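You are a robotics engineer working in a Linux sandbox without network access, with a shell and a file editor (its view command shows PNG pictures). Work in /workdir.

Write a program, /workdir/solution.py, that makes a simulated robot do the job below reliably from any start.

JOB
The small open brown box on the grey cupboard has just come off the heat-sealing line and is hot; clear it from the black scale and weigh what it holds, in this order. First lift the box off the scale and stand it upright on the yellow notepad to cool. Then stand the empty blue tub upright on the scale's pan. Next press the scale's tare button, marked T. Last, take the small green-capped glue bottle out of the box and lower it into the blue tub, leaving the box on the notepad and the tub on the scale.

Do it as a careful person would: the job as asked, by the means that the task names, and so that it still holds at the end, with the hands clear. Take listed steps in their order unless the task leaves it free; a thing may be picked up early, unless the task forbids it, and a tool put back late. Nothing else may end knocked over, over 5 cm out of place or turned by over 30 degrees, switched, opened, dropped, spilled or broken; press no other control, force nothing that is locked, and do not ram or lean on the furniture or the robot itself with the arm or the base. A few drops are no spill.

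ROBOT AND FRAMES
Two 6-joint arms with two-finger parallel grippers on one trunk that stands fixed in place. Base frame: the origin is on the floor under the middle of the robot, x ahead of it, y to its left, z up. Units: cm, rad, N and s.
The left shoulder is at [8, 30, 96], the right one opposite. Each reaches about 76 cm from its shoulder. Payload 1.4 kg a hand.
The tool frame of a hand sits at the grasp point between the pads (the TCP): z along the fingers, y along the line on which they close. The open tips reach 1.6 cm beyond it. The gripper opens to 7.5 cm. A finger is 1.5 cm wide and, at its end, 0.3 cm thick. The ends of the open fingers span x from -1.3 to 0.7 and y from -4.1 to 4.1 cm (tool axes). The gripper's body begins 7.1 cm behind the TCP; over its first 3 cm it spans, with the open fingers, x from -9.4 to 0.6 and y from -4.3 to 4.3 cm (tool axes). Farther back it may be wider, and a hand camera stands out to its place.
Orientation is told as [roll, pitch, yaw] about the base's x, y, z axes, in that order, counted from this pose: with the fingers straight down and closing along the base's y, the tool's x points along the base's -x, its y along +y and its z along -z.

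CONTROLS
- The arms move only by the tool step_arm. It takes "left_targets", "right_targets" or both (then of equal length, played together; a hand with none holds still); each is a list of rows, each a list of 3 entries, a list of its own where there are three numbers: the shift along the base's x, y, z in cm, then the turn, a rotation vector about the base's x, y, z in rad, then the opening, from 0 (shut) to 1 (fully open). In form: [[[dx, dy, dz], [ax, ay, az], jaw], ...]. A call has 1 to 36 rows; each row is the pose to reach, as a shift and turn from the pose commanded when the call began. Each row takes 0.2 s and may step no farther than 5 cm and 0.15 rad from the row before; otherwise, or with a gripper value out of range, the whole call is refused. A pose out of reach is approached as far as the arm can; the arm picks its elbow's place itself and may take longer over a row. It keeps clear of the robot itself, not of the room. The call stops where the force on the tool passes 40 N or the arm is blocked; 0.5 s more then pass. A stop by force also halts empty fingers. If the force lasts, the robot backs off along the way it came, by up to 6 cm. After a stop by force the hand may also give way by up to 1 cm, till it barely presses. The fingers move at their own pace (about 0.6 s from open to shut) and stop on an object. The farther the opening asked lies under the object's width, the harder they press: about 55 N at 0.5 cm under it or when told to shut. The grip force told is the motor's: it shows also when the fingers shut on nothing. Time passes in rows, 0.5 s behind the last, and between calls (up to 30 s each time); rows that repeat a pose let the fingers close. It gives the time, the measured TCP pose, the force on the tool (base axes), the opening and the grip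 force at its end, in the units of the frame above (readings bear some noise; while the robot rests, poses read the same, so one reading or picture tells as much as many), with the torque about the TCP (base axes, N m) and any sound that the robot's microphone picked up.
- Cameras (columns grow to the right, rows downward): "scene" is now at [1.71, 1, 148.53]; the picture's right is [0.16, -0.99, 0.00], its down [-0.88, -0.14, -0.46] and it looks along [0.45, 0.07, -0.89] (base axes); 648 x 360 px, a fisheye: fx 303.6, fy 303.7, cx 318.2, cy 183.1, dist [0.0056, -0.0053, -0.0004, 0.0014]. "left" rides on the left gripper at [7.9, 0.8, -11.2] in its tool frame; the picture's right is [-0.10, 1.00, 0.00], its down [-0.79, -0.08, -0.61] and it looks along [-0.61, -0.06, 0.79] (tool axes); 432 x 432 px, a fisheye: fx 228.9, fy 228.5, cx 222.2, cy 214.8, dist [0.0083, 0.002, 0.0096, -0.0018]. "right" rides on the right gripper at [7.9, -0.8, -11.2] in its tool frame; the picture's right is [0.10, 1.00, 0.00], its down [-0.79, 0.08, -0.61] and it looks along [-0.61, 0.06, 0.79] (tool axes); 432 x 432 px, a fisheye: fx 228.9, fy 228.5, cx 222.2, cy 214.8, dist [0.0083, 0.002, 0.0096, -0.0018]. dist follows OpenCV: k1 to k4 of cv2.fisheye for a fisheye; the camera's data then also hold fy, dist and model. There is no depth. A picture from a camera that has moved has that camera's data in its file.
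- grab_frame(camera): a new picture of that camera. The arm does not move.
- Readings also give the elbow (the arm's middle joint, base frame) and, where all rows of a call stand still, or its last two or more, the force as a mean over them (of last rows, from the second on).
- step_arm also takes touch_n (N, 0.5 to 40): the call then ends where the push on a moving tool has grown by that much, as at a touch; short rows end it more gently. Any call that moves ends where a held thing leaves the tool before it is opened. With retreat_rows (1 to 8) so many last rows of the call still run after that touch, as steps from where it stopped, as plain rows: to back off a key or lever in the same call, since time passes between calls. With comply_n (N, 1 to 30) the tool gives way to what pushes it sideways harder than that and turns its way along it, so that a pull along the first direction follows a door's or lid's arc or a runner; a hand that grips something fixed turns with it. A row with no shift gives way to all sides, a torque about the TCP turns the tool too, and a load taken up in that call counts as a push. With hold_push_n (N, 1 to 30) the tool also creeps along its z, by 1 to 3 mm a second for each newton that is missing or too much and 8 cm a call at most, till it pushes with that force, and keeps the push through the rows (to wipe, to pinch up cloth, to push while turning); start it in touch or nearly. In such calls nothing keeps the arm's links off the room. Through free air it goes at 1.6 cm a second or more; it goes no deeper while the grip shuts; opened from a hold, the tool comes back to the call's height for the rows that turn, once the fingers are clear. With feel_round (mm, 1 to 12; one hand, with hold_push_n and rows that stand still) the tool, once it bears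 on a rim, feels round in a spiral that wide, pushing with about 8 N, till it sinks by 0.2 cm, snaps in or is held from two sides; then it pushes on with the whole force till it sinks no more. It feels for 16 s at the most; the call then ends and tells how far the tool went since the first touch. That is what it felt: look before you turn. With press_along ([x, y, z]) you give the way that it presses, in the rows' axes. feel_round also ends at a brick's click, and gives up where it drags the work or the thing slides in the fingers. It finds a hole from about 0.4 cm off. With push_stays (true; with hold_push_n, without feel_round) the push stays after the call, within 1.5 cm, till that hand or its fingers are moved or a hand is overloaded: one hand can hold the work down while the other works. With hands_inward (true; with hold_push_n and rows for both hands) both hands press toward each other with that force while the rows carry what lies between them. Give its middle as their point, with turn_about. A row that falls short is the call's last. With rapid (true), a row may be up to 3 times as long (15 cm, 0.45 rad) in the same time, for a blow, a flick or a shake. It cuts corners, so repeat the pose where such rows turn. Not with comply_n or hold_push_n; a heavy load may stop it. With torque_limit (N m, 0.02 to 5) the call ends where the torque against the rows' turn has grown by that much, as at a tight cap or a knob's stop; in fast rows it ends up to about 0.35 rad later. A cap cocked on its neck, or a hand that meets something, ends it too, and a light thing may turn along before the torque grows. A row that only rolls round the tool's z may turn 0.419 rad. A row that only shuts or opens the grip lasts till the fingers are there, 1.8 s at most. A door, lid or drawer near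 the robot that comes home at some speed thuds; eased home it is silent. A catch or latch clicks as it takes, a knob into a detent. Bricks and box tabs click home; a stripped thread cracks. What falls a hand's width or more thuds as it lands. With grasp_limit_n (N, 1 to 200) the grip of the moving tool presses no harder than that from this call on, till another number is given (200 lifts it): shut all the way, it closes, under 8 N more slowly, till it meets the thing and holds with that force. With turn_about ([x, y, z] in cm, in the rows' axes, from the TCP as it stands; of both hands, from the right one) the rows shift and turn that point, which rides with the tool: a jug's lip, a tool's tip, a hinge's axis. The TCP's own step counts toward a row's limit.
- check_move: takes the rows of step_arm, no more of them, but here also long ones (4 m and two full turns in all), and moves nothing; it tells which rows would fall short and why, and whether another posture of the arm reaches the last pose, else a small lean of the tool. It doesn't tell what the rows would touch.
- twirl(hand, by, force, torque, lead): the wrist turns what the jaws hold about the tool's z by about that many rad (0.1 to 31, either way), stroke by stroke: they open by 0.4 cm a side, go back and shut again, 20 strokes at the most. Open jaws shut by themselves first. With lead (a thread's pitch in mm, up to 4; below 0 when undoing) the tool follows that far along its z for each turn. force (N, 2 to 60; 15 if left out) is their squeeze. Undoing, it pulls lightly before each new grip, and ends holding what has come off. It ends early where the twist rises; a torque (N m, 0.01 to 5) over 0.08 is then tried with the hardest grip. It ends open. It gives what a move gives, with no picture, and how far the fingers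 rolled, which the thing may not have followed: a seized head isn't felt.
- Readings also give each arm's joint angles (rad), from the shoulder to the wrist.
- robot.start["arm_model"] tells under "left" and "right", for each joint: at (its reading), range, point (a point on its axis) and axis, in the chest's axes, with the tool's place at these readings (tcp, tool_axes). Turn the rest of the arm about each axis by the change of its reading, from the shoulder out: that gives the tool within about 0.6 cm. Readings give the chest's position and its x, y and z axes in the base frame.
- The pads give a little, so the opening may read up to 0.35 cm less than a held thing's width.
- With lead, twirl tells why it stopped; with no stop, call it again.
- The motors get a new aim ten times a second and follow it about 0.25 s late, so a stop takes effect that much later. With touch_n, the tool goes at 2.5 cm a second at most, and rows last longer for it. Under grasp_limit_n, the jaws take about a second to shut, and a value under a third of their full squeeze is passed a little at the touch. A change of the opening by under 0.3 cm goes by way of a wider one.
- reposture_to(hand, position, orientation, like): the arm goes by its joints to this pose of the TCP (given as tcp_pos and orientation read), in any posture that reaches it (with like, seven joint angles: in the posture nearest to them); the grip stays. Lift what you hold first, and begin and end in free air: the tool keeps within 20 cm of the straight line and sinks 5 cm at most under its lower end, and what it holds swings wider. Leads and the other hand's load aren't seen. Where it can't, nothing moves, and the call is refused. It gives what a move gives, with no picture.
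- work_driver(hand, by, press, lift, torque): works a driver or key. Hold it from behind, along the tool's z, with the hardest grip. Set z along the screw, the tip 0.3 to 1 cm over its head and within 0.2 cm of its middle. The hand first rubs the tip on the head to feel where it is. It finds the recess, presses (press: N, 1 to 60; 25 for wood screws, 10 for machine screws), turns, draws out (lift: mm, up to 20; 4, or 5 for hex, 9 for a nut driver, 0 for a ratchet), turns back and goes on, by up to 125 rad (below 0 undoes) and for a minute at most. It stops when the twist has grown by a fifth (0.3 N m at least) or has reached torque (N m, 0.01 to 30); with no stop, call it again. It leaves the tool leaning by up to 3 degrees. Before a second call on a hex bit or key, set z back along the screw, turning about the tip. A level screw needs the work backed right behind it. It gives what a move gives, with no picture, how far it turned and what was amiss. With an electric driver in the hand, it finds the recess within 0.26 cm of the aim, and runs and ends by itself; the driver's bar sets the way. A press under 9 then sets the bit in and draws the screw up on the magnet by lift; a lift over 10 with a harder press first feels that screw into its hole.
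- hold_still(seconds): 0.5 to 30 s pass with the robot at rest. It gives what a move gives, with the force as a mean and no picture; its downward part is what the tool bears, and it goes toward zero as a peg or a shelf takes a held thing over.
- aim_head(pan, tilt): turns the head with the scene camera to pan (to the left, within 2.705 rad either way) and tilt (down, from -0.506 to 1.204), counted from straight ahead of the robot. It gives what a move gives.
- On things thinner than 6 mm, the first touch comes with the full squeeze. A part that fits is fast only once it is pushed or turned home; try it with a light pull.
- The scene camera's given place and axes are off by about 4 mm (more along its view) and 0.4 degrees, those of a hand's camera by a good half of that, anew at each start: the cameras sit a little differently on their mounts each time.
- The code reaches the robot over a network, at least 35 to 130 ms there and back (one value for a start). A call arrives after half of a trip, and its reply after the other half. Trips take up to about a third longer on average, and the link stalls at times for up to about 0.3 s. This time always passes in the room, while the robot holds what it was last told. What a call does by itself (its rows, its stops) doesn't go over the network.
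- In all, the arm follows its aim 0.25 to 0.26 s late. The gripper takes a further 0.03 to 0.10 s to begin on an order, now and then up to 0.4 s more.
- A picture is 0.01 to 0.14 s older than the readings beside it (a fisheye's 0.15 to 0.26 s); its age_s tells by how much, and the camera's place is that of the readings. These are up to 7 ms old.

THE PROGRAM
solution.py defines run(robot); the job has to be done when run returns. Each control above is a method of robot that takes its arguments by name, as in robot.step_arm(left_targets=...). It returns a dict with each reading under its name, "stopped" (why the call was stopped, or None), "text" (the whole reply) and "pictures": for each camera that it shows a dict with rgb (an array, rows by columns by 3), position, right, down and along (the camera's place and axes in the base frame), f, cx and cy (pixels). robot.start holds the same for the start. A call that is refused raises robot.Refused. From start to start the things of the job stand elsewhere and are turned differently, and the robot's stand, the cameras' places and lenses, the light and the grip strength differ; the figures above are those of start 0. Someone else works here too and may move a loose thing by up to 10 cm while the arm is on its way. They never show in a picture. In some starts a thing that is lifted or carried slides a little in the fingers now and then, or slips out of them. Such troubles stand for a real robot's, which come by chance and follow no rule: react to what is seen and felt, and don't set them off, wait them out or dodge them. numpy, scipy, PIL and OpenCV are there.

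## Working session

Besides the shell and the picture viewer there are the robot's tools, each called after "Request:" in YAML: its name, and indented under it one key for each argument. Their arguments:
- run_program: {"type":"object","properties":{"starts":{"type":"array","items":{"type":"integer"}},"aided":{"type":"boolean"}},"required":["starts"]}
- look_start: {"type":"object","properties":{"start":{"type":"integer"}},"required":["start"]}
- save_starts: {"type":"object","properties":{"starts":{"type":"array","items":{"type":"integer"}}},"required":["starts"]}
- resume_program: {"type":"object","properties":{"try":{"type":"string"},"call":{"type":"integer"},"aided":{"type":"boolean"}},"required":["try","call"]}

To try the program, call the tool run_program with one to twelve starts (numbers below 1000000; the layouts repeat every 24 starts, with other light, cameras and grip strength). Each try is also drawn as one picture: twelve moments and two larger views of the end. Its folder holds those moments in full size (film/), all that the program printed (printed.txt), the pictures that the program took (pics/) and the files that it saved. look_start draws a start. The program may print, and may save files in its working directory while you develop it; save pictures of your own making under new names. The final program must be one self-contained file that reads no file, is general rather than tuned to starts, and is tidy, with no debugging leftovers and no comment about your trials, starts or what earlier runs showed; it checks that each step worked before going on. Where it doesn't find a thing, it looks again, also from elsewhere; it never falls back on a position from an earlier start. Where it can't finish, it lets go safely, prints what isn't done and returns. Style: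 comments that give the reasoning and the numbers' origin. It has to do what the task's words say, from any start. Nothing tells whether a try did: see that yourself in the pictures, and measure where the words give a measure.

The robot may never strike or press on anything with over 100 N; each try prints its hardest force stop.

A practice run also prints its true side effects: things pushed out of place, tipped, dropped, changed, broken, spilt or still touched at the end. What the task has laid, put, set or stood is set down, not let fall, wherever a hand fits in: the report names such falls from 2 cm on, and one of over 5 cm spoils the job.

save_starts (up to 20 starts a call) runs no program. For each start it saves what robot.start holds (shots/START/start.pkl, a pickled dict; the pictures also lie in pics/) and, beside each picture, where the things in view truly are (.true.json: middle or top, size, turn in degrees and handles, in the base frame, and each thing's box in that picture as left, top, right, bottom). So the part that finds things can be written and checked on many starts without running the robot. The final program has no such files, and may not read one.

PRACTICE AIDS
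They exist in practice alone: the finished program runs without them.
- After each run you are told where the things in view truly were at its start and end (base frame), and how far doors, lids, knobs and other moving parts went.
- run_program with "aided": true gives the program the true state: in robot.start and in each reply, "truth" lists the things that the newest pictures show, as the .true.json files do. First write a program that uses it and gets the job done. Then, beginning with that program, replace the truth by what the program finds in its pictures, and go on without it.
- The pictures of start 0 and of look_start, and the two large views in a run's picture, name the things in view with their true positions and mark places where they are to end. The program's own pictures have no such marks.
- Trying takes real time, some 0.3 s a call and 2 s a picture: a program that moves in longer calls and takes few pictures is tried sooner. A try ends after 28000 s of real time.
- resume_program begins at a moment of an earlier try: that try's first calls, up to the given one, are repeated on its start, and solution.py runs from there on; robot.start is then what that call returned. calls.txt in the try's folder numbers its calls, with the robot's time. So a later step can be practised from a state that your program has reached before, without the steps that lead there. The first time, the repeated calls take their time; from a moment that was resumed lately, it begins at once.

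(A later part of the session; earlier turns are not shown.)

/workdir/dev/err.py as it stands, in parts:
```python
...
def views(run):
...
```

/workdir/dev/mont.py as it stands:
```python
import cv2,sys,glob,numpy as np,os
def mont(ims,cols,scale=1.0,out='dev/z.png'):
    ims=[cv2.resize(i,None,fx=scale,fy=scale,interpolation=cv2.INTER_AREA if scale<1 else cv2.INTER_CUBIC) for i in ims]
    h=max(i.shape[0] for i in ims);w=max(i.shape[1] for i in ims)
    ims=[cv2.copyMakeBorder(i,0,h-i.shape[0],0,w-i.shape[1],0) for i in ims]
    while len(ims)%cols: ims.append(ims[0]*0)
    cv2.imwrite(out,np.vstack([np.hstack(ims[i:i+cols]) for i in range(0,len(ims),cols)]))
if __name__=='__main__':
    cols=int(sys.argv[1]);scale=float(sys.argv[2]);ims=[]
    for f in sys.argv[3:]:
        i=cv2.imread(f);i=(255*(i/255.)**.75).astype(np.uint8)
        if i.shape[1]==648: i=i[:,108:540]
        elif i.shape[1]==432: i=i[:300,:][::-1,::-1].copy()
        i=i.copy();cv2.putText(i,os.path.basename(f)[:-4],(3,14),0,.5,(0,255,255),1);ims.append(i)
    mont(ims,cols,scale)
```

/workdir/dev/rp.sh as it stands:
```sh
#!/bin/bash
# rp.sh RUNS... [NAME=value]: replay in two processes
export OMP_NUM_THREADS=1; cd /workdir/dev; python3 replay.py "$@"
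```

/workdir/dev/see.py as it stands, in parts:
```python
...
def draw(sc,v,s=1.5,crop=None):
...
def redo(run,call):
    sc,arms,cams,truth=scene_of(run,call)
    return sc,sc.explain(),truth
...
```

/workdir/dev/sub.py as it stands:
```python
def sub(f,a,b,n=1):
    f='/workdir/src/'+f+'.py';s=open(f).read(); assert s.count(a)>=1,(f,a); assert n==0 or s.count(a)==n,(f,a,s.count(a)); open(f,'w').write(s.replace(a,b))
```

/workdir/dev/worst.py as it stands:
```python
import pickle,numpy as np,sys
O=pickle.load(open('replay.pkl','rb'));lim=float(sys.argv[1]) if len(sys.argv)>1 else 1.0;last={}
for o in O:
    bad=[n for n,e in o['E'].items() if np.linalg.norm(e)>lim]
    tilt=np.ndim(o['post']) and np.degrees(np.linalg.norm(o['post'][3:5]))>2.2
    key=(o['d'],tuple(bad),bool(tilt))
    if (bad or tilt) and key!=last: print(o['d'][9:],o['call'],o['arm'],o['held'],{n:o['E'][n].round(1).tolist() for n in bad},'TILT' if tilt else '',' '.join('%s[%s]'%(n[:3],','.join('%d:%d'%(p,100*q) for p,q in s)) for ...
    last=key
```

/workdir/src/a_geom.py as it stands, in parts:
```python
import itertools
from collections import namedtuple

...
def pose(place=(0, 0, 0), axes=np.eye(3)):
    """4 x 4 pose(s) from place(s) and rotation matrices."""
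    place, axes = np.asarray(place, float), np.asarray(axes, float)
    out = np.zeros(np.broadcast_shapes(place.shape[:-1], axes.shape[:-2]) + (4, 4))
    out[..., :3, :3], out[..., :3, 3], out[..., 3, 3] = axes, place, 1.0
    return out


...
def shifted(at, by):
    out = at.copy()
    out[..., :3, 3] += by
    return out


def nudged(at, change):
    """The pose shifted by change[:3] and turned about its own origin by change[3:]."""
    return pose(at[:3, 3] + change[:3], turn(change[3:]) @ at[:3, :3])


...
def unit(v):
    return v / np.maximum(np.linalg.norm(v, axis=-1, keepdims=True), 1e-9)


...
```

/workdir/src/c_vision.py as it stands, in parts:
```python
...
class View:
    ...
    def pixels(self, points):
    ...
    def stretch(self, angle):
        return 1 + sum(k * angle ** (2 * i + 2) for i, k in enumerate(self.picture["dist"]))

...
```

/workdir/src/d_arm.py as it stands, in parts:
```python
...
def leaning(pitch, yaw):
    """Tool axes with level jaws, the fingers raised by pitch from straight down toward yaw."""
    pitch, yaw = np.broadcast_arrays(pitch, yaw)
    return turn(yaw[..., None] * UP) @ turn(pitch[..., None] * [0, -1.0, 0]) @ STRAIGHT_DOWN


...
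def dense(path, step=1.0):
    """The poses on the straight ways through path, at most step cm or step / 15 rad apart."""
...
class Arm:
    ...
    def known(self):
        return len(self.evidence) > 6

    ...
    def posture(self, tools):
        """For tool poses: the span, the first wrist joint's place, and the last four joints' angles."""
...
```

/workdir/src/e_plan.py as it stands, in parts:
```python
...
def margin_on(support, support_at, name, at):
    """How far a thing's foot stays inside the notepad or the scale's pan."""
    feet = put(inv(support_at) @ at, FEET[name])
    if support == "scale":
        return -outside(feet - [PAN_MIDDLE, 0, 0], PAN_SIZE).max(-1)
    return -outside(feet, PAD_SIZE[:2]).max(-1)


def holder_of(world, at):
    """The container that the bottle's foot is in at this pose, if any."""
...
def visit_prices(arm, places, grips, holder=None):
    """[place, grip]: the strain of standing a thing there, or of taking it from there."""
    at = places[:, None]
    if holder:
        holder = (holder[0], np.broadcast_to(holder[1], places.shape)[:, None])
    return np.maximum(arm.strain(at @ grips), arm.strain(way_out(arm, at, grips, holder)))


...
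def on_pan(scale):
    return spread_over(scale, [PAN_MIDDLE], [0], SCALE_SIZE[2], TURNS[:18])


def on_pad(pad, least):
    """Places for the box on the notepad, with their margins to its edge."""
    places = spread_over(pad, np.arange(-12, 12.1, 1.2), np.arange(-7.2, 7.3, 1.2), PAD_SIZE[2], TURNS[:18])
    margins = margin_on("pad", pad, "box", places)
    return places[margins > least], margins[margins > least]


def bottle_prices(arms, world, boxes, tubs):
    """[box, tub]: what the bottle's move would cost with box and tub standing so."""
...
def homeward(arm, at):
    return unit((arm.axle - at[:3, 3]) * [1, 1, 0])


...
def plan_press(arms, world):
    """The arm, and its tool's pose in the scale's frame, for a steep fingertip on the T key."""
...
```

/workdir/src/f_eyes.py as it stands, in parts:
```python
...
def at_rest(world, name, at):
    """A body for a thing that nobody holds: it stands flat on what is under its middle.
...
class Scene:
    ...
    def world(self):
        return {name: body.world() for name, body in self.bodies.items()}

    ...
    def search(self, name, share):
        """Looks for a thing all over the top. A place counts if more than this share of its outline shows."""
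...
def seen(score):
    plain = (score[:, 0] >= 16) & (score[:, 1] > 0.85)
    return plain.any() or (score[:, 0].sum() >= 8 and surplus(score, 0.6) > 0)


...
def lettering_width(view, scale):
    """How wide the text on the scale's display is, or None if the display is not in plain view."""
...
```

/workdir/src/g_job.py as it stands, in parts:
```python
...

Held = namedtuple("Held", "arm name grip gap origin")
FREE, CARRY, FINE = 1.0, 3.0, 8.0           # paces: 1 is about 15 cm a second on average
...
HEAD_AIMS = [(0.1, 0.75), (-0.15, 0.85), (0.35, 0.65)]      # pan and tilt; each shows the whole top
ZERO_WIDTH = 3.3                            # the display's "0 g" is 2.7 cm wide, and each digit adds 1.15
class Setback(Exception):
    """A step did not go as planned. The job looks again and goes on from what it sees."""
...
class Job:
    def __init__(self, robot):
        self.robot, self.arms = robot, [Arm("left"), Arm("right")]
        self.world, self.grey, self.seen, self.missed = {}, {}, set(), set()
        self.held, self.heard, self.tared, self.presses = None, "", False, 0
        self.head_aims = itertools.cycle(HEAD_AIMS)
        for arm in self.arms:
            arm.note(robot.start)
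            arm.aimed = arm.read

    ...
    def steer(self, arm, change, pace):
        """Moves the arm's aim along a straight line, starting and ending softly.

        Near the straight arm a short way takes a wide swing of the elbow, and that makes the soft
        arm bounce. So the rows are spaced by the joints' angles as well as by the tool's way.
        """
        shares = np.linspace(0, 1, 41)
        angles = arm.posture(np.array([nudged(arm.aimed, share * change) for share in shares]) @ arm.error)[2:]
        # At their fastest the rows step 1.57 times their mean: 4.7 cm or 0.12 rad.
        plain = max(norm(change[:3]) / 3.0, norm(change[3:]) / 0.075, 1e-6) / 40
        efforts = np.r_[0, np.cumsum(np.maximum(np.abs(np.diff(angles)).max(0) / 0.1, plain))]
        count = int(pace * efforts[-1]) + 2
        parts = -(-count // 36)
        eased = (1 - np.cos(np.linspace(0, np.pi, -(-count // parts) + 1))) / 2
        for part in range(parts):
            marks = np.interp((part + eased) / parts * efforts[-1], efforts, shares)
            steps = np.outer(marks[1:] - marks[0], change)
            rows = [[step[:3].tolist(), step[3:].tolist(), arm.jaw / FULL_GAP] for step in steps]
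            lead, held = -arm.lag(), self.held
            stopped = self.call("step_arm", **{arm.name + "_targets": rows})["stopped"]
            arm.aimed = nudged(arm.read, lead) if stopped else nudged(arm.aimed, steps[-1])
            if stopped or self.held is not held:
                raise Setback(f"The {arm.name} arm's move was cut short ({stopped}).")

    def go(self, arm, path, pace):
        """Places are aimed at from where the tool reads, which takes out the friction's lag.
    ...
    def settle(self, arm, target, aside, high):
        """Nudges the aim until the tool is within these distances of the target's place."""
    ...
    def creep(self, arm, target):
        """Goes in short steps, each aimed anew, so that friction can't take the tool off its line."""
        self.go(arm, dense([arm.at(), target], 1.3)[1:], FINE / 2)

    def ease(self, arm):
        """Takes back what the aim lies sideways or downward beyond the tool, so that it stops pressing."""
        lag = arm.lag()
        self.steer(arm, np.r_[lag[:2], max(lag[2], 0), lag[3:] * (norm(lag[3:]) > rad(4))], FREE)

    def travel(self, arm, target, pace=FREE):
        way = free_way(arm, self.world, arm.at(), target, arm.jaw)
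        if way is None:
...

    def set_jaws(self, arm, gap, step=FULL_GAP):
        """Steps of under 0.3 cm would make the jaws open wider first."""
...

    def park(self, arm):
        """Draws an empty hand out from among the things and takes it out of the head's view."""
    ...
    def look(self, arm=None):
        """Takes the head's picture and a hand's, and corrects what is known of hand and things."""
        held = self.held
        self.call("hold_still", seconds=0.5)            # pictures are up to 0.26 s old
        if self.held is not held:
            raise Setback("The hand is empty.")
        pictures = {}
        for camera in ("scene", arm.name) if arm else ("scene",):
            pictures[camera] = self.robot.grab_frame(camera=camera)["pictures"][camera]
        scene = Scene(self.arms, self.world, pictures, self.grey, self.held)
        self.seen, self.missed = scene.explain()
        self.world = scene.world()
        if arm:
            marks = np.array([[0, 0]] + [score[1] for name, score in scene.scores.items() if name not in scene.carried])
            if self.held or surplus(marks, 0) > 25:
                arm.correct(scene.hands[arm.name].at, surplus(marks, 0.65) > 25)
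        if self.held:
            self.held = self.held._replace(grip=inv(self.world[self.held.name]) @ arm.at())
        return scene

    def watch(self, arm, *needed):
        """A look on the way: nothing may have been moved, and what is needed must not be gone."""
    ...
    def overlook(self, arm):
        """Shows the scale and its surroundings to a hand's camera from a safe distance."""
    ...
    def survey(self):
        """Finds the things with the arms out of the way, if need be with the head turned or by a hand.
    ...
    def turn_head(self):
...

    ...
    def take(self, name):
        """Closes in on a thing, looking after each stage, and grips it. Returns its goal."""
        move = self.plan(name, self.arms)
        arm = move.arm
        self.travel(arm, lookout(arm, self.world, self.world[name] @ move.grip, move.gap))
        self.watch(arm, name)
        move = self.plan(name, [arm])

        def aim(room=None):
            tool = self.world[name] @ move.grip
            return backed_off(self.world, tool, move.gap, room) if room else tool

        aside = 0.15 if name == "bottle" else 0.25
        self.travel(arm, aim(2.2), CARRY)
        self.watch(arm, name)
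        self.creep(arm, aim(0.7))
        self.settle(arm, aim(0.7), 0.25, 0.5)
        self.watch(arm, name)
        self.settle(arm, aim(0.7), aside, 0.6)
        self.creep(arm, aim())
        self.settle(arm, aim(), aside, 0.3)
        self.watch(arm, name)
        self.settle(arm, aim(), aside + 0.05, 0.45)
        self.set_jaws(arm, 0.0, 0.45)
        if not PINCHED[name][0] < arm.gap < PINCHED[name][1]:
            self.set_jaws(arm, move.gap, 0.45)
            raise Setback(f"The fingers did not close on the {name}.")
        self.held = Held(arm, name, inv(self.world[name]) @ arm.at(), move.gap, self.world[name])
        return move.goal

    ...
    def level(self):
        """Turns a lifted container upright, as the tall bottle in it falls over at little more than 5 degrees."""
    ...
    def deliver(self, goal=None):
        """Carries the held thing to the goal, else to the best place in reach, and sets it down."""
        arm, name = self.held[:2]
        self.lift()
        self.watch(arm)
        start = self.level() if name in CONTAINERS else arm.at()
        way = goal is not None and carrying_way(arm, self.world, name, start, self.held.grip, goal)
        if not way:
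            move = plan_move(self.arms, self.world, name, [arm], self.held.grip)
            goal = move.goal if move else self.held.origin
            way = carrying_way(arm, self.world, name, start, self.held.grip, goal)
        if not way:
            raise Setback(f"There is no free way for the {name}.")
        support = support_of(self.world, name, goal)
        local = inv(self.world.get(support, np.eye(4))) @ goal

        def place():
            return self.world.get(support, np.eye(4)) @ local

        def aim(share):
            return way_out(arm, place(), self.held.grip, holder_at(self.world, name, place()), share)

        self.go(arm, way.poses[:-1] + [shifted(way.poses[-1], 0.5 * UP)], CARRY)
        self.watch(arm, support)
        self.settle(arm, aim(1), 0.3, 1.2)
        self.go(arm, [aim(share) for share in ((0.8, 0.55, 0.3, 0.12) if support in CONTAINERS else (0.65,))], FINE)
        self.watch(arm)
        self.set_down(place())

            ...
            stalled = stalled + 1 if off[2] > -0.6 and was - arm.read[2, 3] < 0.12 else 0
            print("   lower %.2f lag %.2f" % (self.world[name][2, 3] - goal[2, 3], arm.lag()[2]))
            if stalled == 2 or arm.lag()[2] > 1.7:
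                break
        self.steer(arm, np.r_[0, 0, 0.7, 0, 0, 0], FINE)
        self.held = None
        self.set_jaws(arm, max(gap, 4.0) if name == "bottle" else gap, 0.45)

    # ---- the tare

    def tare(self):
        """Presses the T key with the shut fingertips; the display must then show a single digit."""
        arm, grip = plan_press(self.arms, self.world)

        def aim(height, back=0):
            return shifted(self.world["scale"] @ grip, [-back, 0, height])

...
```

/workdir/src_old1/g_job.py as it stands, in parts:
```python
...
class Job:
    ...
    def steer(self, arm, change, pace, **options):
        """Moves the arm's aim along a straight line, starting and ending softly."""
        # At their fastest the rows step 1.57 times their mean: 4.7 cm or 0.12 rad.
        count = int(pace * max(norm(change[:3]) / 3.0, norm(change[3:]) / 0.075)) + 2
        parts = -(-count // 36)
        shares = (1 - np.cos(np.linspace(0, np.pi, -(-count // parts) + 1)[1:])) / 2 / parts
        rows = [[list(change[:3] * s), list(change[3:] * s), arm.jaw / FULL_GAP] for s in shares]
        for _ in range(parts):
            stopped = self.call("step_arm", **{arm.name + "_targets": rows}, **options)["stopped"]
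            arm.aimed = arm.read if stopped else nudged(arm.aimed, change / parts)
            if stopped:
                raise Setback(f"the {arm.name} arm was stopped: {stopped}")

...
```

```bash
cd /workdir/dev && export OMP_NUM_THREADS=1 && python3 slides.py 012 013 014 2>&1 | cut -c1-260; cat see.py lib.py
```

```text
1 box@44-71 net1.3 | tub@102-128 net0.6 | bottle@200-219 net1.1
10 box@48-71 net0.2 | box@105-130 net0.4 | tub@162-186 net0.7 | bottle@255-276 net0.2
13 box@45-70 net0.6 | tub@99-128 net0.8 | bottle@200-222 net0.5
15 box@44-72 net0.4 | tub@106-133 net0.8 | bottle@276-296 net0.3
18 box@45-68 net0.2 | box@104-134 net0.3 | tub@180-207 net0.1 | bottle@294-313 net0.3 | bottle@345-371 net0.1
2 box@44-69 net0.7 | tub@99-126 net0.4 | bottle@194-210 net0.3 | bottle@243-272 net0.1
23 box@49-71 net0.4 | box@105-128 net1.8 !112[-0.5  0.2  1.4] | tub@158-182 net0.1 | bottle@251-267 net0.9 | bottle@302-327 net0.3
3 box@45-66 net0.4 | box@97-121 net0.1 | tub@154-181 net0.4 | bottle@250-273 net0.1 | bottle@303-333 net0.2
4 box@44-73 net0.8 | tub@104-126 net0.7
5 box@48-71 net0.6
6 box@43-66 net0.8 | tub@95-117 net0.7 | bottle@187-210 net0.6
9 box@46-68 net0.3 | tub@99-124 net0.7 | bottle@191-208 net0.2 | bottle@241-270 net0.9 !247[-3.9 -0.1 -2.3] !248[4.  0.3 2.2] !264[0.7 0.  0.1]
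103 box@44-71 net0.5 | tub@101-126 net0.2 | bottle@192-210 net0.6 | bottle@241-269 net0.2
104 box@44-67 net0.7 !52[0.9 0.3 0.2] | tub@101-124 net0.2 !107[-3.4  1.  -0.7] !108[ 3.1 -1.   0.4] | bottle@184-209 net0.4 | bottle@242-267 net0.3
106 box@44-70 net0.5 | box@102-127 net0.2
107 box@44-69 net0.6 !51[-2.7 -0.5 -0.8] !52[3.7 0.7 0.8] !56[-0.7 -0.3 -0. ] | box@98-121 net0.4
108 box@46-72 net1.8 !53[ 0.5  0.6 -0.7] !54[ 0.4 -0.3 -1.2]
110 box@44-69 net0.3 | tub@102-127 net0.2 | bottle@186-215 net0.5
112 box@44-73 net0.6 | tub@109-136 net0.3 | bottle@201-222 net0.4
113 box@47-71 net0.8 !54[5.6 1.8 0.3] !55[-8.4 -1.5 -0.5] !59[3.  0.5 0.3] | box@102-125 net0.1 | tub@157-182 net0.5 | bottle@248-265 net0.2 | bottle@298-325 net0.2
115 box@44-73 net1.4 | tub@106-134 net0.7 !112[ 0.4 -0.1  0.7] | bottle@192-222 net0.4
116 box@44-73 net1.4 | tub@116-143 net0.4 | bottle@209-225 net0.4 | bottle@257-288 net0.7
117 box@44-69 net0.4 | tub@99-124 net0.1 | bottle@188-205 net0.4 | bottle@238-266 net0.4
118 box@44-69 net0.6 | tub@114-141 net0.4 !120[ 1.3 -0.4 -0. ] | bottle@206-228 net0.8
106 box@43-69 net0.8 | box@102-128 net0.1 | tub@161-188 net1.6 !168[ 0.6 -0.1  0.6] | bottle@253-269 net0.2 | bottle@306-336 net0.6
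107 box@45-68 net0.4 | box@97-125 net0.4 | tub@155-183 net0.8
108 box@46-57 net2.8 !54[ 0.5  0.6 -0.9] !55[ 3.4 -1.4 -1. ] !56[-5.6  1.2 -0.5] | box@61-64 net1.3 !62[ 1.6 -1.9 -0.7] !63[-2.1  1.1 -0.1] | box@68-71 net0.2
201 box@45-72 net0.6 | tub@103-129 net0.7 | bottle@199-217 net0.3 | bottle@248-276 net0.7
203 box@45-72 net0.6 | tub@101-128 net0.7
206 box@46-71 net0.2 | tub@102-127 net0.2 | bottle@188-219 net0.5
208 box@55-80 net0.6 | tub@110-133 net0.1 | bottle@199-219 net0.4
211 box@43-68 net0.6 | tub@99-127 net0.3 | bottle@181-211 net0.5
212 box@44-70 net1.2 !53[ 0.5 -0.3 -0.7] | tub@100-125 net0.5 | bottle@190-204 net0.7 | bottle@236-265 net0.4
213 box@43-71 net0.3 | tub@102-127 net0.2 | bottle@191-208 net0.4 | bottle@239-266 net0.4
214 box@43-65 net0.7 | tub@94-124 net0.4 | bottle@188-208 net0.8
215 box@45-68 net0.3 | box@100-130 net1.0 | tub@180-189 net1.4 !181[1.2 0.  0.7] | tub@217-225 net0.1 | tub@226-233 net0.1 | tub@237-239 net0.1 | tub@240-246 net0.1
"""see.py RUN call... : redoes the looks that ended at these calls and draws them"""
from lib import *
import cv2
globals().update(load('a_geom','b_things','c_vision','d_arm','e_plan','f_eyes','g_job'))
np.set_printoptions(precision=2,suppress=True,linewidth=200)
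def rundir(r): return r if os.path.isdir(r) else sorted(glob.glob(f'/workdir/runs/*_start{r}'))[-1]
_c={}
def logs(run):
    run=rundir(run)
    if run not in _c: _c.clear();_c[run]=pickle.load(open(run+'/log.pkl','rb'))
    return _c[run]
def scene_of(run,call):
    log,looks=logs(run)
    av,world,cams,grey,held=dict(looks)[call]
    arms=[Arm('left'),Arm('right')]
    for a,v in zip(arms,av): vars(a).update(v)
    pics={c:log[call-len(cams)+1+i][2]['pictures'][c] for i,c in enumerate(cams)}
    held=held and Held(arms[held[0]=='right'],*(list(held[1:])+[0,0])[:4])
    truth={t['name']:t for i in range(len(cams)) for t in log[call-i][2].get('truth',[])}
    return Scene(arms,world,pics,dict(grey),held),arms,cams,truth
def draw(sc,v,s=1.5,crop=None):
    im=cv2.resize((255*(v.rgb[:,:,::-1]/255)**.7).astype(np.uint8),None,fx=s,fy=s,interpolation=cv2.INTER_CUBIC)
    for n,b in sc.bodies.items():
        for shape in shapes_of(n):
            pts,px,w=outline_in(v,shape,b,sc.screens(),.25)
            if len(px)<4: continue
            o,f=find_edges(v,shape,px,w,3)
            for p,ok in zip(px,f&(abs(o)<1.5)): cv2.circle(im,tuple(np.round(((p+.5)*s-.5)*4).astype(int)),3,(0,255,0) if ok else (0,0,255),-1,cv2.LINE_AA,2)
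    if v.width==432: return im[:int(300*s)][::-1,::-1].copy()
    return im
try: shapes_of
except NameError: shapes_of=lambda n:PARTS[n]
def redo(run,call):
    sc,arms,cams,truth=scene_of(run,call)
    return sc,sc.explain(),truth
if __name__=='__main__':
    # see.py START call[s] ... ; AT=col,row zooms on the head's picture
    ims=[];cx,cy=[int(v) for v in os.environ.get("AT","330,185").split(",")]
    for c in sys.argv[2:]:
        sc,res,truth=redo(sys.argv[1],int(c.rstrip('s')))
        print(c,res,{n:(b.world()[:3,3].round(1).tolist(),sc.scores[n].round(2).tolist()) for n,b in sc.bodies.items()})
        im=draw(sc,sc.views[0],6)[6*(cy-38):6*(cy+37),6*(cx-54):6*(cx+54)] if c.endswith('s') else draw(sc,sc.views[-1])
        cv2.putText(im,c,(5,20),0,.6,(0,255,255),2);ims.append(im)
    while len(ims)%2: ims.append(0*ims[0])
    cv2.imwrite('z.png',np.vstack([np.hstack(ims[i:i+2]) for i in range(0,len(ims),2)]))
import pickle,sys,os,json,glob
sys.path.insert(0,'/workdir/dev')
from mont import mont
def load(*parts):
    g={}
    exec(compile(''.join(open(f'/workdir/src/{p}.py').read() for p in parts),'sol','exec'),g);return g
```

```bash
cd /workdir/dev && export OMP_NUM_THREADS=1 && cat > /tmp/e1.py <<'EOF'
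import sys; sys.path.insert(0,'/workdir/dev')
from sub import sub
sub('e_plan','''    pitch, yaw = [a.ravel() for a in np.meshgrid(rad(np.arange(44, 73, 4)), rad(np.arange(0, 360, 10)))]
    axes = leaning(pitch, yaw)
    axes = axes[(axes[:, :, 2] @ world["bottle"][:3, :3].T)[:, 0] > -0.05]
''','''    # Along the box's length the fingers can lie flattest, and there each degree counts for reach.
    leans = [*itertools.product(range(44, 73, 4), range(0, 360, 10)), *itertools.product(range(57, 72, 2), (-5, 0, 5))]
    axes = leaning(*rad(leans).T)
    axes = axes[(axes[:, :, 2] @ world["bottle"][:3, :3].T)[:, 0] > -0.05]
''')
sub('e_plan','''    for bite in (1.9, 1.6, 1.3, 1.05):
        # The fingers' lower edge crosses the cap's axis that far down, 1 cm short of the tips.
        grips = pose(UP * (BOTTLE_HEIGHT - bite) - axes @ [0.7, 0, 0.5], axes)
''','''    for bite in (1.9, 1.6, 1.3, 1.05, 0.85):
        # The fingers' lower edge crosses the cap's axis that far down; the tips pass it by half as much.
        grips = pose(UP * (BOTTLE_HEIGHT - bite) - axes @ [0.7, 0, 1.45 - bite / 2], axes)
''')
sub('e_plan','''def bottle_prices(arms, world, boxes, tubs):
    """[box, tub]: what the bottle's move would cost with box and tub standing so."""
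''','''def bottle_prices(arms, world, boxes, tubs, slack=0.0):
    """[box, tub]: what the bottle's move would cost with box and tub standing so, the box slack cm farther off."""
''')
sub('e_plan','''        taking = grips.prices + visit_prices(arm, shifted(boxes, BOX.floor * UP), grips.poses, ("box", boxes))
''','''        far = shifted(boxes, -slack * homeward(arm, boxes))
        taking = grips.prices + visit_prices(arm, shifted(far, BOX.floor * UP), grips.poses, ("box", far))
''')
sub('e_plan','''        places, margins = on_pad(world["pad"], 1.0)
''','''        places, margins = on_pad(world["pad"], 0.6)
''')
sub('e_plan','''np.minimum(bottle_prices(arms, world, places, on_pan(world["scale"])[::3]).min(1), 30))''',
'''np.minimum(bottle_prices(arms, world, places, on_pan(world["scale"])[::3], 0.7).min(1), 40))''')
sub('e_plan','''    return unit((arm.axle - at[:3, 3]) * [1, 1, 0])''','''    return unit((arm.axle - at[..., :3, 3]) * [1, 1, 0])''')
sub('e_plan','''    legs = np.add.outer([0] + [price(start, up) for up in ups[1:]], [price(down, end) for down in downs])
''','''    legs = np.add.outer([0] + [price(start, up) + stretch(up) for up in ups[1:]],
                        [0] + [price(down, end) + stretch(down) for down in downs[1:]])
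''')
sub('e_plan','''    def price(a, b):
        path = dense([a, b], 1.5)
''','''    def stretch(at):
        return 1.5 * max(arm.posture(at).span - 49.5, 0) ** 2

    def price(a, b):
        path = dense([a, b], 1.5)
''')
EOF
python3 /tmp/e1.py && (python3 pl.py 0 1 2 3 4 5 6 7 8 9 10 11 > r0.txt & python3 pl.py 12 13 14 15 16 17 18 19 20 21 22 23 > r1.txt; wait; cat r0.txt r1.txt)
```

```text
0 box l>pad m2.8 w1.1 p68 d0.6 s39.6/48.5 (11.6) | tub l>pan w0.8 p64 d0.6 s49.7/39.3 (11.3) | bottle r>table g5.0 w1.2 p44 d1.1 s43.7/47.0 (7.9) | bottle l>tub g5.0 w1.1 p60 d1.0 s43.4/41.7 (1.1) 13s
1 box l>pan w0.2 p52 d1.4 s43.9/46.4 (15.2) | box r>pad m5.3 w1.1 p68 d0.6 s48.2/37.0 (9.6) | tub l>pan w1.0 p52 d2.0 s46.1/44.1 (7.4) | bottle r>tub g3.4 w1.2 p64 d0.0 s39.2/49.5 (7.0) 14s
2 box l>pad m1.0 w0.9 p60 d1.4 s39.5/47.8 (10.7) | tub l>pan w0.7 p60 d1.0 s47.3/42.3 (7.2) | bottle l>tub g3.4 w0.9 p61 d0.3 s49.9/40.6 (5.4) 7s
3 box l>pad m1.0 w1.0 p72 d0.6 s41.9/49.7 (19.7) | tub l>pan w0.8 p68 d1.4 s49.3/44.9 (13.2) | bottle r>table g3.4 w0.9 p64 d0.0 s48.5/47.1 (11.7) | bottle l>tub g5.0 w0.9 p68 d1.1 s41.2/43.5 (0.9) 11s
4 box r>pad m4.4 w0.9 p52 d1.4 s46.6/47.0 (4.2) | tub l>pan w1.1 p60 d1.0 s47.7/47.6 (5.9) | bottle r>tub g4.2 w1.0 p48 d0.6 s44.9/48.2 (2.8) 7s
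5 box l>pad m2.4 w0.9 p60 d1.4 s41.1/46.2 (7.1) | tub l>pan w0.8 p48 d2.0 s47.1/45.4 (5.1) | bottle l>tub g3.4 w0.9 p60 d0.3 s48.4/42.8 (4.2) 7s
6 box r>pad m2.3 w0.9 p60 d1.4 s44.8/46.9 (7.2) | tub l>pan w1.1 p60 d1.0 s45.1/47.9 (6.8) | bottle r>tub g3.4 w0.9 p59 d0.3 s48.5/46.5 (4.0) 7s
7 box l>pad m2.9 w0.9 p68 d0.6 s41.7/48.7 (11.3) | tub l>pan w1.0 p60 d1.0 s48.4/46.5 (9.6) | bottle r>table g5.0 w1.0 p44 d1.1 s45.1/46.0 (7.9) | bottle l>tub g5.0 w0.9 p64 d1.1 s39.5/41.5 (0.9) 12s
8 box l>pad m2.2 w0.9 p68 d0.6 s38.4/49.1 (12.9) | tub l>pan w0.9 p68 d1.4 s47.5/41.9 (9.6) | bottle r>tub g3.4 w0.9 p67 d-0.2 s41.8/50.0 (8.3) 10s
9 box l>pad m2.4 w0.8 p64 d1.0 s38.8/47.8 (9.6) | tub l>pan w0.8 p48 d2.0 s46.5/44.8 (6.6) | bottle l>tub g3.4 w0.7 p64 d0.0 s49.4/40.2 (5.6) 6s
10 box l>pad m1.7 w0.9 p68 d0.6 s38.8/49.8 (13.5) | tub l>pan w1.0 p64 d1.8 s47.2/40.5 (8.5) | bottle r>tub g3.4 w0.8 p64 d0.0 s46.9/50.2 (7.5) 8s
11 box l>pad m1.1 w0.9 p72 d0.6 s37.9/49.8 (16.8) | tub l>pan w1.0 p52 d2.0 s46.2/46.1 (9.9) | bottle r>tub g3.4 w0.7 p68 d-0.2 s48.8/50.0 (8.9) 7s
12 box l>pad m1.2 w1.0 p68 d0.6 s39.9/48.4 (13.3) | tub l>pan w0.9 p60 d1.0 s48.4/40.6 (9.6) | bottle r>table g5.0 w1.0 p44 d1.1 s48.1/46.4 (8.0) | bottle l>tub g5.0 w1.0 p60 d1.0 s40.5/41.9 (1.0) 14s
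13 box r>pad m3.4 w1.5 p72 d0.6 s49.8/45.2 (12.8) | tub l>pan w0.9 p64 d0.6 s48.8/41.4 (10.3) | bottle r>tub g3.4 w1.1 p64 d0.0 s48.2/49.4 (7.0) 9s
14 box l>pad m2.8 w0.9 p60 d1.4 s42.3/46.6 (6.6) | tub l>pan w1.0 p68 d1.4 s49.7/38.3 (6.6) | bottle l>tub g3.4 w0.9 p59 d0.3 s48.5/42.2 (4.0) 7s
15 box r>pad m6.4 w1.1 p52 d1.4 s47.5/45.4 (5.0) | tub l>pan w1.1 p60 d1.0 s47.2/46.4 (5.9) | bottle r>tub g3.4 w1.2 p56 d0.3 s45.7/48.2 (3.9) 6s
16 box r>pad m5.3 w0.8 p56 d1.8 s47.1/37.9 (4.9) | tub l>pan w1.1 p60 d1.0 s48.4/46.0 (6.1) | bottle r>tub g3.4 w0.8 p56 d0.3 s39.5/48.0 (3.5) 8s
17 box l>pan w0.2 p48 d1.8 s44.7/46.7 (17.6) | box r>pad m4.0 w1.3 p68 d0.6 s49.4/43.1 (11.8) | tub l>pan w0.8 p52 d2.0 s46.1/43.5 (8.5) | bottle r>tub g3.4 w1.2 p65 d0.0 s45.4/50.4 (8.2) 12s
18 box l>pan w0.2 p52 d1.4 s43.7/46.1 (16.3) | box r>pad m3.6 w0.9 p68 d0.6 s48.5/45.4 (10.5) | tub l>pan w0.8 p48 d2.0 s46.4/45.3 (8.1) | bottle r>tub g3.4 w1.0 p64 d0.0 s47.9/49.5 (6.9) 11s
19 box l>pad m2.4 w1.0 p60 d1.4 s42.5/46.0 (6.8) | tub l>pan w0.8 p64 d1.8 s47.1/42.0 (4.4) | bottle l>tub g3.4 w1.0 p59 d0.3 s48.1/42.4 (3.9) 6s
20 box l>pad m2.0 w0.9 p68 d0.6 s38.8/48.5 (11.8) | tub l>pan w0.8 p52 d1.6 s47.7/45.1 (9.1) | bottle r>tub g3.4 w0.8 p65 d0.0 s42.6/50.2 (7.6) 7s
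21 box l>pad m2.4 w0.9 p68 d0.6 s38.0/49.5 (14.5) | tub l>pan w0.8 p68 d1.4 s47.8/39.6 (11.1) | bottle r>tub g3.4 w0.8 p68 d-0.2 s47.6/50.3 (8.9) 9s
22 box r>pad m3.0 w1.1 p64 d1.0 s47.1/45.5 (6.8) | tub l>pan w1.2 p60 d1.0 s47.1/44.4 (6.9) | bottle r>tub g3.4 w1.2 p59 d0.3 s47.5/48.2 (4.5) 7s
23 box l>table w0.6 p48 d1.8 s44.1/45.7 (19.3) | box r>pad m4.0 w0.8 p48 d1.8 s46.6/46.1 (8.9) | tub l>pan w0.8 p48 d2.0 s46.1/45.0 (8.2) | bottle r>table g5.0 w1.1 p44 d1.1 s46.8/44.7 (7.9) | bottle l>tub g5.0 w1.1 p64 d1.1 s45.3/40.6 (1.1) 15s
```

```bash
cd /workdir/dev && export OMP_NUM_THREADS=1 && cat > /tmp/e2.py <<'EOF'
import sys; sys.path.insert(0,'/workdir/dev')
from sub import sub
sub('g_job','''        shares = np.linspace(0, 1, 41)
''','''        end = nudged(arm.aimed, change) @ arm.error
        change = change + np.r_[max(arm.posture(end).span - SPAN_MOST, 0) * homeward(arm, end), 0, 0, 0]
        shares = np.linspace(0, 1, 41)
''')
sub('g_job','''        Near the straight arm a short way takes a wide swing of the elbow, and that makes the soft
        arm bounce. So the rows are spaced by the joints' angles as well as by the tool's way.
''','''        Near the straight arm a short way takes a wide swing of the elbow, and that makes the soft
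        arm bounce. So the aim stays short of it, and the rows are spaced by the joints' angles too.
''')
sub('g_job','''            lead, held = -arm.lag(), self.held
''','''            held = self.held
''')
sub('g_job','''nudged(arm.read, lead) if stopped''','''arm.read if stopped''')
s=open('/workdir/src/g_job.py').read()
a=s.index('    # ---- the tare');
s=s[:a]+'''    # ---- the scale

    def face_scale(self):
        """Brings shut fingers over the T key. Returns the arm, and its pose at some height over the key."""
        arm, grip = plan_press(self.arms, self.world)

        def aim(height, back=0):
            return shifted(self.world["scale"] @ grip, [-back, 0, height])

        self.set_jaws(arm, 0.0)
        self.travel(arm, aim(7, 3))
        return arm, aim

    def shows_zero(self, arm):
        width = lettering_width(self.look(arm).views[1], self.world["scale"])
        print("   width", width)
        if width is None:
            raise Setback("The display can't be read.")
        return width < ZERO_WIDTH

    def tare(self):
        """Presses the T key with the shut fingertips; the display must then show a single digit."""
        arm, aim = self.face_scale()
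        self.watch(arm, "scale")
        self.go(arm, [aim(3)], CARRY)
        self.watch(arm, "scale")
        self.creep(arm, aim(0.8))
        self.watch(arm, "scale")
        self.settle(arm, aim(0.8), 0.15, 0.5)
        # The arm yields about 0.5 cm per newton; each further press is a little firmer.
        self.presses += 1
        for _ in range(12):
            off = (aim(0) - arm.at())[:3, 3]
            self.steer(arm, np.r_[0.6 * off[:2], -0.7, 0, 0, 0], FINE / 2)
            print("   press", -off.round(2), arm.lag()[:3].round(1))
            if "click" in self.heard or arm.lag()[2] > min(2 + self.presses, 5):
                break
        self.ease(arm)
        self.go(arm, [aim(3), aim(7, 3)], CARRY)
        self.tared = self.shows_zero(arm)
        if not self.tared:
            raise Setback("The display does not show 0 g.")

    def bottle_weighs(self):
        """Whether the scale bears the bottle, for when the tub's walls hide it from the head."""
        arm = self.face_scale()[0]
        zero = self.shows_zero(arm)
        self.park(arm)
        return not zero

    # ---- the whole

    def steps_left(self):
        """What is still to do as things stand, in the task's order."""
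        world = self.world
        # A box on the notepad is moved again if the bottle can't be reached in it there.
        reach = bottle_prices(self.arms, world, world["box"][None], on_pan(world["scale"])[:1], 0.2)
        done = {"box": margin_on("pad", world["pad"], "box", world["box"]) > -0.3 and np.isfinite(reach).all(),
                "tub": margin_on("scale", world["scale"], "tub", world["tub"]) > -0.3,
                "tare": self.tared,
                "bottle": holder_of(world, world["bottle"]) == "tub" and ("bottle" in self.seen or self.bottle_weighs())}
        return [step for step in STEPS if not done[step]]

    def advance(self):
        """Does what is due as things now stand."""
        if self.held:
            # While something else is lost from sight, the load goes back so that the head can search.
            self.deliver(self.held.origin if self.missed - {"bottle"} else None)
        self.survey()
        for arm in self.arms:
            if not arm.known():
                self.overlook(arm)
        self.left = self.steps_left()
        if self.left[:1] == ["tare"]:
            self.tare()
        elif self.left:
            if self.left[0] == "tub" and "bottle" in self.left:
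                self.tared = False                      # the tare has to follow the tub
            self.deliver(self.take(self.left[0]))

    def attempt(self, action, *arguments):
        """Tells whether an action went through. After a setback no hand is left pressing on anything."""
        try:
            action(*arguments)
            return True
        except (Setback, self.robot.Refused) as reason:
            print("Setback:", reason)
            for arm in self.arms:
                with contextlib.suppress(Setback, self.robot.Refused):
                    self.ease(arm)
            return False

    def give_up(self):
        """Stands a held thing back where it came from, or else where it is, and clears the hands."""
        if self.held:
            self.attempt(self.deliver, self.held.origin)
        if self.held:
            self.attempt(self.set_down, at_rest(self.world, self.held.name, self.world[self.held.name]).at)
        for arm in self.arms:
            self.attempt(self.park, arm)
        print("Not done: " + "; ".join(STEPS[step] for step in self.left) + ".")

    def work(self):
        self.turn_head()
        setbacks = 0
        for _ in range(24):                             # four steps, and room for new grips and setbacks
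            setbacks += not self.attempt(self.advance)
            if not self.left:
                print("DONE")
                return
            if setbacks > 7:
                break
        self.give_up()


def run(robot):
    Job(robot).work()
'''
open('/workdir/src/g_job.py','w').write(s)
sub('g_job','''Held = namedtuple(''','''STEPS = {"box": "standing the box on the notepad", "tub": "standing the tub on the scale",
         "tare": "taring the scale", "bottle": "lowering the bottle into the tub"}
Held = namedtuple(''')
sub('g_job','''        self.head_aims = itertools.cycle(HEAD_AIMS)
''','''        self.left, self.head_aims = list(STEPS), itertools.cycle(HEAD_AIMS)
''')
sub('a_geom','import itertools\n','import contextlib\nimport itertools\n')
sub('g_job','''        self.watch(arm)
        start = self.level() if name in CONTAINERS else arm.at()
''','''        self.watch(arm)
        if name in CONTAINERS and self.held.grip[2, 3] > CONTAINERS[name].height:
            print(f"The {name} has sunk to the fingertips; it is put back for a new grip.")
            goal = self.held.origin
        start = self.level() if name in CONTAINERS else arm.at()
''')
sub('g_job','''        self.travel(arm, aim(2.2), CARRY)
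        self.watch(arm, name)
''','''        sighted = name in self.seen
        self.travel(arm, aim(2.2), CARRY)
        self.watch(arm, name)
        if not sighted and name not in self.seen:
            raise Setback(f"The {name} is not to be seen.")
''')
EOF
python3 /tmp/e2.py && sed -n '/^def replay\|^def /p' replay.py | head; cat replay.py
```

```text
def replay(d,upto=9999,verbose=False):
def runs_of(args):
def only_looks(d): return replay(d,verbose='-v' in sys.argv)[0]
"""replay.py RUN... [NAME=value ...]: the current estimator on logged runs"""
from lib import *
import io,contextlib,cv2
G=load('a_geom','b_things','c_vision','d_arm','e_plan','f_eyes','g_job')
for a in sys.argv[1:]:
    if '=' in a: exec(a,G)
globals().update(G);np.set_printoptions(precision=2,suppress=True,linewidth=200)
TN={"box":("small open box",6.1),"tub":("blue tub",4.4),"pad":("notepad",.4),"scale":("kitchen scale",.9),"bottle":("lid",9.9)}
try: HANDS={(d,x['call']):x for d,_,o in pickle.load(open('/workdir/dev/hands.pkl','rb')) for x in o}
except Exception: HANDS={}
class Stub:
    def __init__(s,log): s.log=log;s.start=log[0][2];s.i=0
    def __getattr__(s,n):
        def call(**k):
            s.i+=1;assert s.log[s.i][0]==n,(s.i,n,s.log[s.i][0]);return s.log[s.i][2]
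        return call
def replay(d,upto=9999,verbose=False):
    log,looks=pickle.load(open(d+'/log.pkl','rb'));lk=dict(looks);st=Stub(log);job=G['Job'](st);A={a.name:a for a in job.arms};out=[];bias=None;scene=None
    begins={c-len(v[2]):c for c,v in looks}
    while st.i<min(len(log)-1,upto):
        i=st.i+1;nm,a,r=log[i]
        if i in begins:
            c=begins[i];cams=lk[c][2];arm=A[cams[1]] if len(cams)>1 else None;prior=arm and arm.at()
            try: scene=job.look(arm)
            except Setback: st.i=c;continue
            T={t['name']:t for k in range(i,c+1) for t in log[k][2].get('truth',[])};E={}
            for n,(tn,h) in TN.items():
                if tn in T and n in job.world: E[n]=put(job.world[n],np.array([[0,0,h]]))[0]-T[tn]['centre']
            if bias is None: bias=np.mean([E[n] for n in E if n!='bottle'],0) if E else np.zeros(3)
            E={n:e-bias for n,e in E.items()};x=HANDS.get((d,c));good=x and x['good']>.85 and x['n']>40
            o=dict(d=os.path.basename(d),call=c,E=E,arm=arm and arm.name,held=job.held and job.held.name,missed=set(job.missed),seen=set(job.seen),scores=scene.scores,
                prior=good and change_between(x['true'],prior),post=good and change_between(x['true'],arm.at()),
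                lean=job.held and TN[job.held.name][0] in T and (np.degrees(lean_of(job.world[job.held.name])),T[TN[job.held.name][0]].get('tilt',0)))
            out.append(o)
            if verbose: print(c,o['arm'],o['held'],' '.join('%s%s[%s]%s'%(n[:3],'!' if n in job.missed else '' if n in job.seen else '?',','.join('%d:%d'%(p,100*q) for p,q in s),E[n].round(1) if n in E and norm(E[n])>.4 else '') for n,s in scene.scores.items()),np.round(o['lean'],1) if o['lean'] else '')
        elif nm=='grab_frame':
            st.i=i;arm=A[a['camera']];m=mount_of(arm,r['pictures'][arm.name]);arm.mount=arm.mount if m is None else m
        else:
            arm=nm=='step_arm' and A['left' if 'left_targets' in a else 'right'];rows=arm and a[arm.name+'_targets']
            if arm and job.held and job.held.arm is arm and rows[-1][2]>0: job.held=None
            job.call(nm,**a)
            if arm and rows[0][2]>0 and rows[-1][2]==0 and arm.gap>.08:
                n='bottle' if arm.gap>1.5 else min(('box','tub'),key=lambda n:gap_to(n,put(inv(job.world[n]),arm.at()[None,:3,3]))[0])
                job.held=Held(arm,n,inv(job.world[n])@arm.at(),3,job.world[n])
    return out,job,scene
def runs_of(args):
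    return sorted(sum([glob.glob('/workdir/runs/%s_start*'%r) if len(r)==3 and r[0]=='0' else [sorted(glob.glob('/workdir/runs/*_start%s'%r))[-1]] for r in args if '=' not in r and r!='-v'],[]))
def only_looks(d): return replay(d,verbose='-v' in sys.argv)[0]
if __name__=='__main__':
    import multiprocessing as mp
    with mp.Pool(1 if '-v' in sys.argv else 2) as p: O=sum(p.map(only_looks,runs_of(sys.argv[1:]),1),[])
    pickle.dump(O,open('/workdir/dev/replay.pkl','wb'))
    P=lambda v:np.percentile(v,[50,90,97,100]) if len(v) else ''
    print('looks',len(O))
    for n in TN: print(n,'rest',P([norm(o['E'][n]) for o in O if n in o['E'] and n!=o['held'] and not(n=='bottle' and o['held']=='box')]),'held',P([norm(o['E'][n]) for o in O if n in o['E'] and n==o['held']]))
    print('box-bottle',P([norm(o['E']['box']-o['E']['bottle']) for o in O if 'box' in o['E'] and 'bottle' in o['E'] and o['call']<100]))
    print('held-support',P([norm((o['E'][o['held']]-o['E'][s])) for o in O if o['held'] in o['E'] for s in [{'box':'pad','tub':'scale','bottle':'tub'}[o['held']]] if s in o['E']]))
    print('lean err',P([abs(np.subtract(*o['lean'])) for o in O if o['lean'] and o['held']!='bottle']))
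    for k in('prior','post'): print(k,'tilt',P([np.degrees(norm(o[k][3:5])) for o in O if np.ndim(o[k]) and o['call']>20]))
    print('missed',[(o['d'][9:],o['call'],*o['missed']) for o in O if o['missed']]);print('unseen in survey',[(o['d'][9:],o['call'],*(set(THINGS)-o['seen'])) for o in O if not o['arm'] and len(o['seen'])<5])
```

```bash
cd /workdir/dev && export OMP_NUM_THREADS=1 && time ./rp.sh 013 014 && python3 worst.py 0.9 | cut -c1-220
```

```text
The tub has slipped out of the fingers.
looks 815
box rest [0.22 0.52 0.94 1.14] held [0.28 0.5  0.83 1.18]
tub rest [0.19 0.37 0.44 7.27] held [0.28 0.55 0.64 0.79]
pad rest [0.35 0.53 0.63 0.84] held 
scale rest [0.1  0.21 0.29 0.53] held 
bottle rest [0.2  0.34 0.44 2.21] held [0.24 0.41 0.53 0.65]
box-bottle [0.16 0.38 2.75 5.43]
held-support [0.28 0.55 0.71 1.06]
lean err [0.37 0.87 1.2  1.67]
prior tilt [0.33 1.04 1.72 4.66]
post tilt [0.18 0.63 1.75 4.5 ]
missed [('106', 83, 'bottle'), ('116', 90, 'tub'), ('213', 48, 'scale'), ('215', 139, 'bottle'), ('215', 144, 'bottle'), ('215', 148, 'bottle'), ('215', 154, 'bottle'), ('215', 158, 'bottle'), ('215', 162, 'bottle'), ('215', 168, 'bottle'), ('215', 179, 'bottle'), ('215', 185, 'bottle'), ('215', 195, 'bottle'), ('215', 200, 'bottle'), ('215', 204, 'bottle'), ('215', 209, 'bottle'), ('215', 216, 'bottle'), ('215', 222, 'bottle'), ('215', 229, 'bottle'), ('215', 236, 'bottle'), ('215', 243, 'bottle'), ('215', 249, 'bottle')]
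unseen in survey [('106', 136, 'bottle'), ('106', 140, 'bottle'), ('106', 144, 'bottle'), ('106', 148, 'bottle'), ('106', 152, 'bottle'), ('215', 139, 'bottle'), ('215', 154, 'bottle'), ('215', 195, 'bottle')]
106 55 left box {'box': [0.6, 0.1, 0.8], 'bottle': [-4.2, -1.9, 2.3]}  sca[0:0,41:41] pad[55:89,50:90] box[27:77,123:98] tub[41:97,0:0] bot[0:0,0:0]
106 60 left box {'bottle': [-4.3, -1.9, 2.0]}  sca[0:0,5:0] pad[49:85,25:92] box[28:89,123:97] tub[41:100,0:0] bot[0:0,0:0]
106 78 None None {'box': [0.9, -0.1, 0.0]}  sca[85:100] pad[86:89] box[60:88] tub[41:100] bot[14:71]
106 83 right None {'bottle': [-1.7, 0.3, 1.4]}  sca[85:100,34:100] pad[33:93,134:94] box[28:85,89:98] tub[42:100,0:0] bot[9:66,34:14]
107 55 left box {'box': [0.7, 0.0, 1.0], 'bottle': [-2.4, -2.0, 1.8]}  sca[0:0,35:34] pad[51:78,46:97] box[33:63,122:98] tub[52:98,0:0] bot[0:0,0:0]
107 81 right None {'bottle': [-1.0, 0.3, 0.7]}  sca[85:100,27:100] pad[7:42,67:91] box[36:61,102:95] tub[52:100,0:0] bot[8:75,24:20]
108 64 left box {} TILT sca[0:0,0:0] pad[74:100,75:98] box[35:97,215:97] tub[53:100,0:0] bot[0:0,0:0]
115 121 left tub {} TILT sca[11:100,63:100] pad[99:100,10:100] box[51:100,0:0] bot[16:100,0:0] tub[0:0,288:72]
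116 56 left box {} TILT sca[0:0,0:0] pad[48:100,61:95] box[36:100,208:99] tub[54:100,0:0] bot[0:0,0:0]
116 90 left None {'tub': [-2.1, 7.0, -0.0]}  sca[82:97,0:0] pad[86:100,0:0] box[49:95,0:0] tub[27:11,182:24] bot[12:100,0:0]
117 49 left box {} TILT sca[13:100,40:100] pad[103:91,81:77] box[0:0,189:98] tub[15:100,0:0] bot[0:0,0:0]
106 166 left tub {'box': [0.9, -0.2, 0.0]}  sca[85:100,0:0] pad[88:93,0:0] box[38:86,0:0] tub[4:100,179:96] bot[8:100,0:0]
106 277 None None {'box': [1.1, -0.3, 0.0]}  sca[72:100] pad[82:92] box[38:84] tub[56:100] bot[32:93]
106 344 None None {'box': [1.1, -0.3, 0.0]}  sca[72:100] box[38:81] tub[57:100] bot[25:88] pad[88:92]
108 60 left box {'bottle': [-4.1, 3.3, 0.8]}  sca[0:0,0:0] pad[78:100,70:100] box[39:100,216:98] tub[53:100,0:0] bot[0:0,0:0]
203 79 None None {'box': [1.0, -0.2, 0.0]}  sca[83:100] pad[55:85] box[58:98] tub[52:100] bot[13:100]
203 164 None None {'box': [1.1, -0.2, 0.0]}  sca[69:100] pad[55:85] box[58:98] tub[45:97] bot[11:100]
real	7m52.173s
user	14m47.438s
sys	0m3.833s
```

```bash
cd /workdir/dev && export OMP_NUM_THREADS=1 && python3 - <<'EOF'
from see import *
for s,c in (('106',78),('203',79),('106',277),('203',164)):
    sc,res,T=redo(s,c);b=sc.bodies['box'].world()
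    print(s,c,sc.views[0].pixels(put(b,np.array([[0,0,6.]]))),put(b,np.array([[0,0,6.1]]))[0]-T['small open box']['centre'],put(sc.bodies['scale'].world(),np.array([[0,0,.9]]))[0]-T['kitchen scale']['centre'])
EOF
```

```text
Traceback (most recent call last):
  File "<stdin>", line 3, in <module>
  File "/workdir/dev/see.py", line 34, in redo
    sc,arms,cams,truth=scene_of(run,call)
                       ~~~~~~~~^^^^^^^^^^
  File "/workdir/dev/see.py", line 14, in scene_of
    av,world,cams,grey,held=dict(looks)[call]
                            ~~~~~~~~~~~^^^^^^
KeyError: 78
```

```bash
cd /workdir/dev && export OMP_NUM_THREADS=1 && cat > t3.py <<'EOF'
from see import *
ims=[]
for s,c in (('/workdir/runs/013_start106',78),('203',79),('106',277),('203',164)):
    sc,res,T=redo(s,c);b=sc.bodies['box'].world();px=sc.views[0].pixels(put(b,np.array([[0,0,6.]])))[0]
    print(s,c,px,put(b,np.array([[0,0,6.1]]))[0]-T['small open box']['centre'],put(sc.bodies['scale'].world(),np.array([[0,0,.9]]))[0]-T['kitchen scale']['centre'],sc.scores['box'])
    cx,cy=px.astype(int)
    ims.append(draw(sc,sc.views[0],6)[6*(cy-38):6*(cy+37),6*(cx-54):6*(cx+54)])
cv2.imwrite('z.png',np.vstack([np.hstack(ims[i:i+2]) for i in range(0,len(ims),2)]))
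EOF
python3 t3.py
```

```text
Traceback (most recent call last):
  File "/workdir/dev/t3.py", line 5, in <module>
    print(s,c,px,put(b,np.array([[0,0,6.1]]))[0]-T['small open box']['centre'],put(sc.bodies['scale'].world(),np.array([[0,0,.9]]))[0]-T['kitchen scale']['centre'],sc.scores['box'])
                                                                                                                                       ~^^^^^^^^^^^^^^^^^
KeyError: 'kitchen scale'
```

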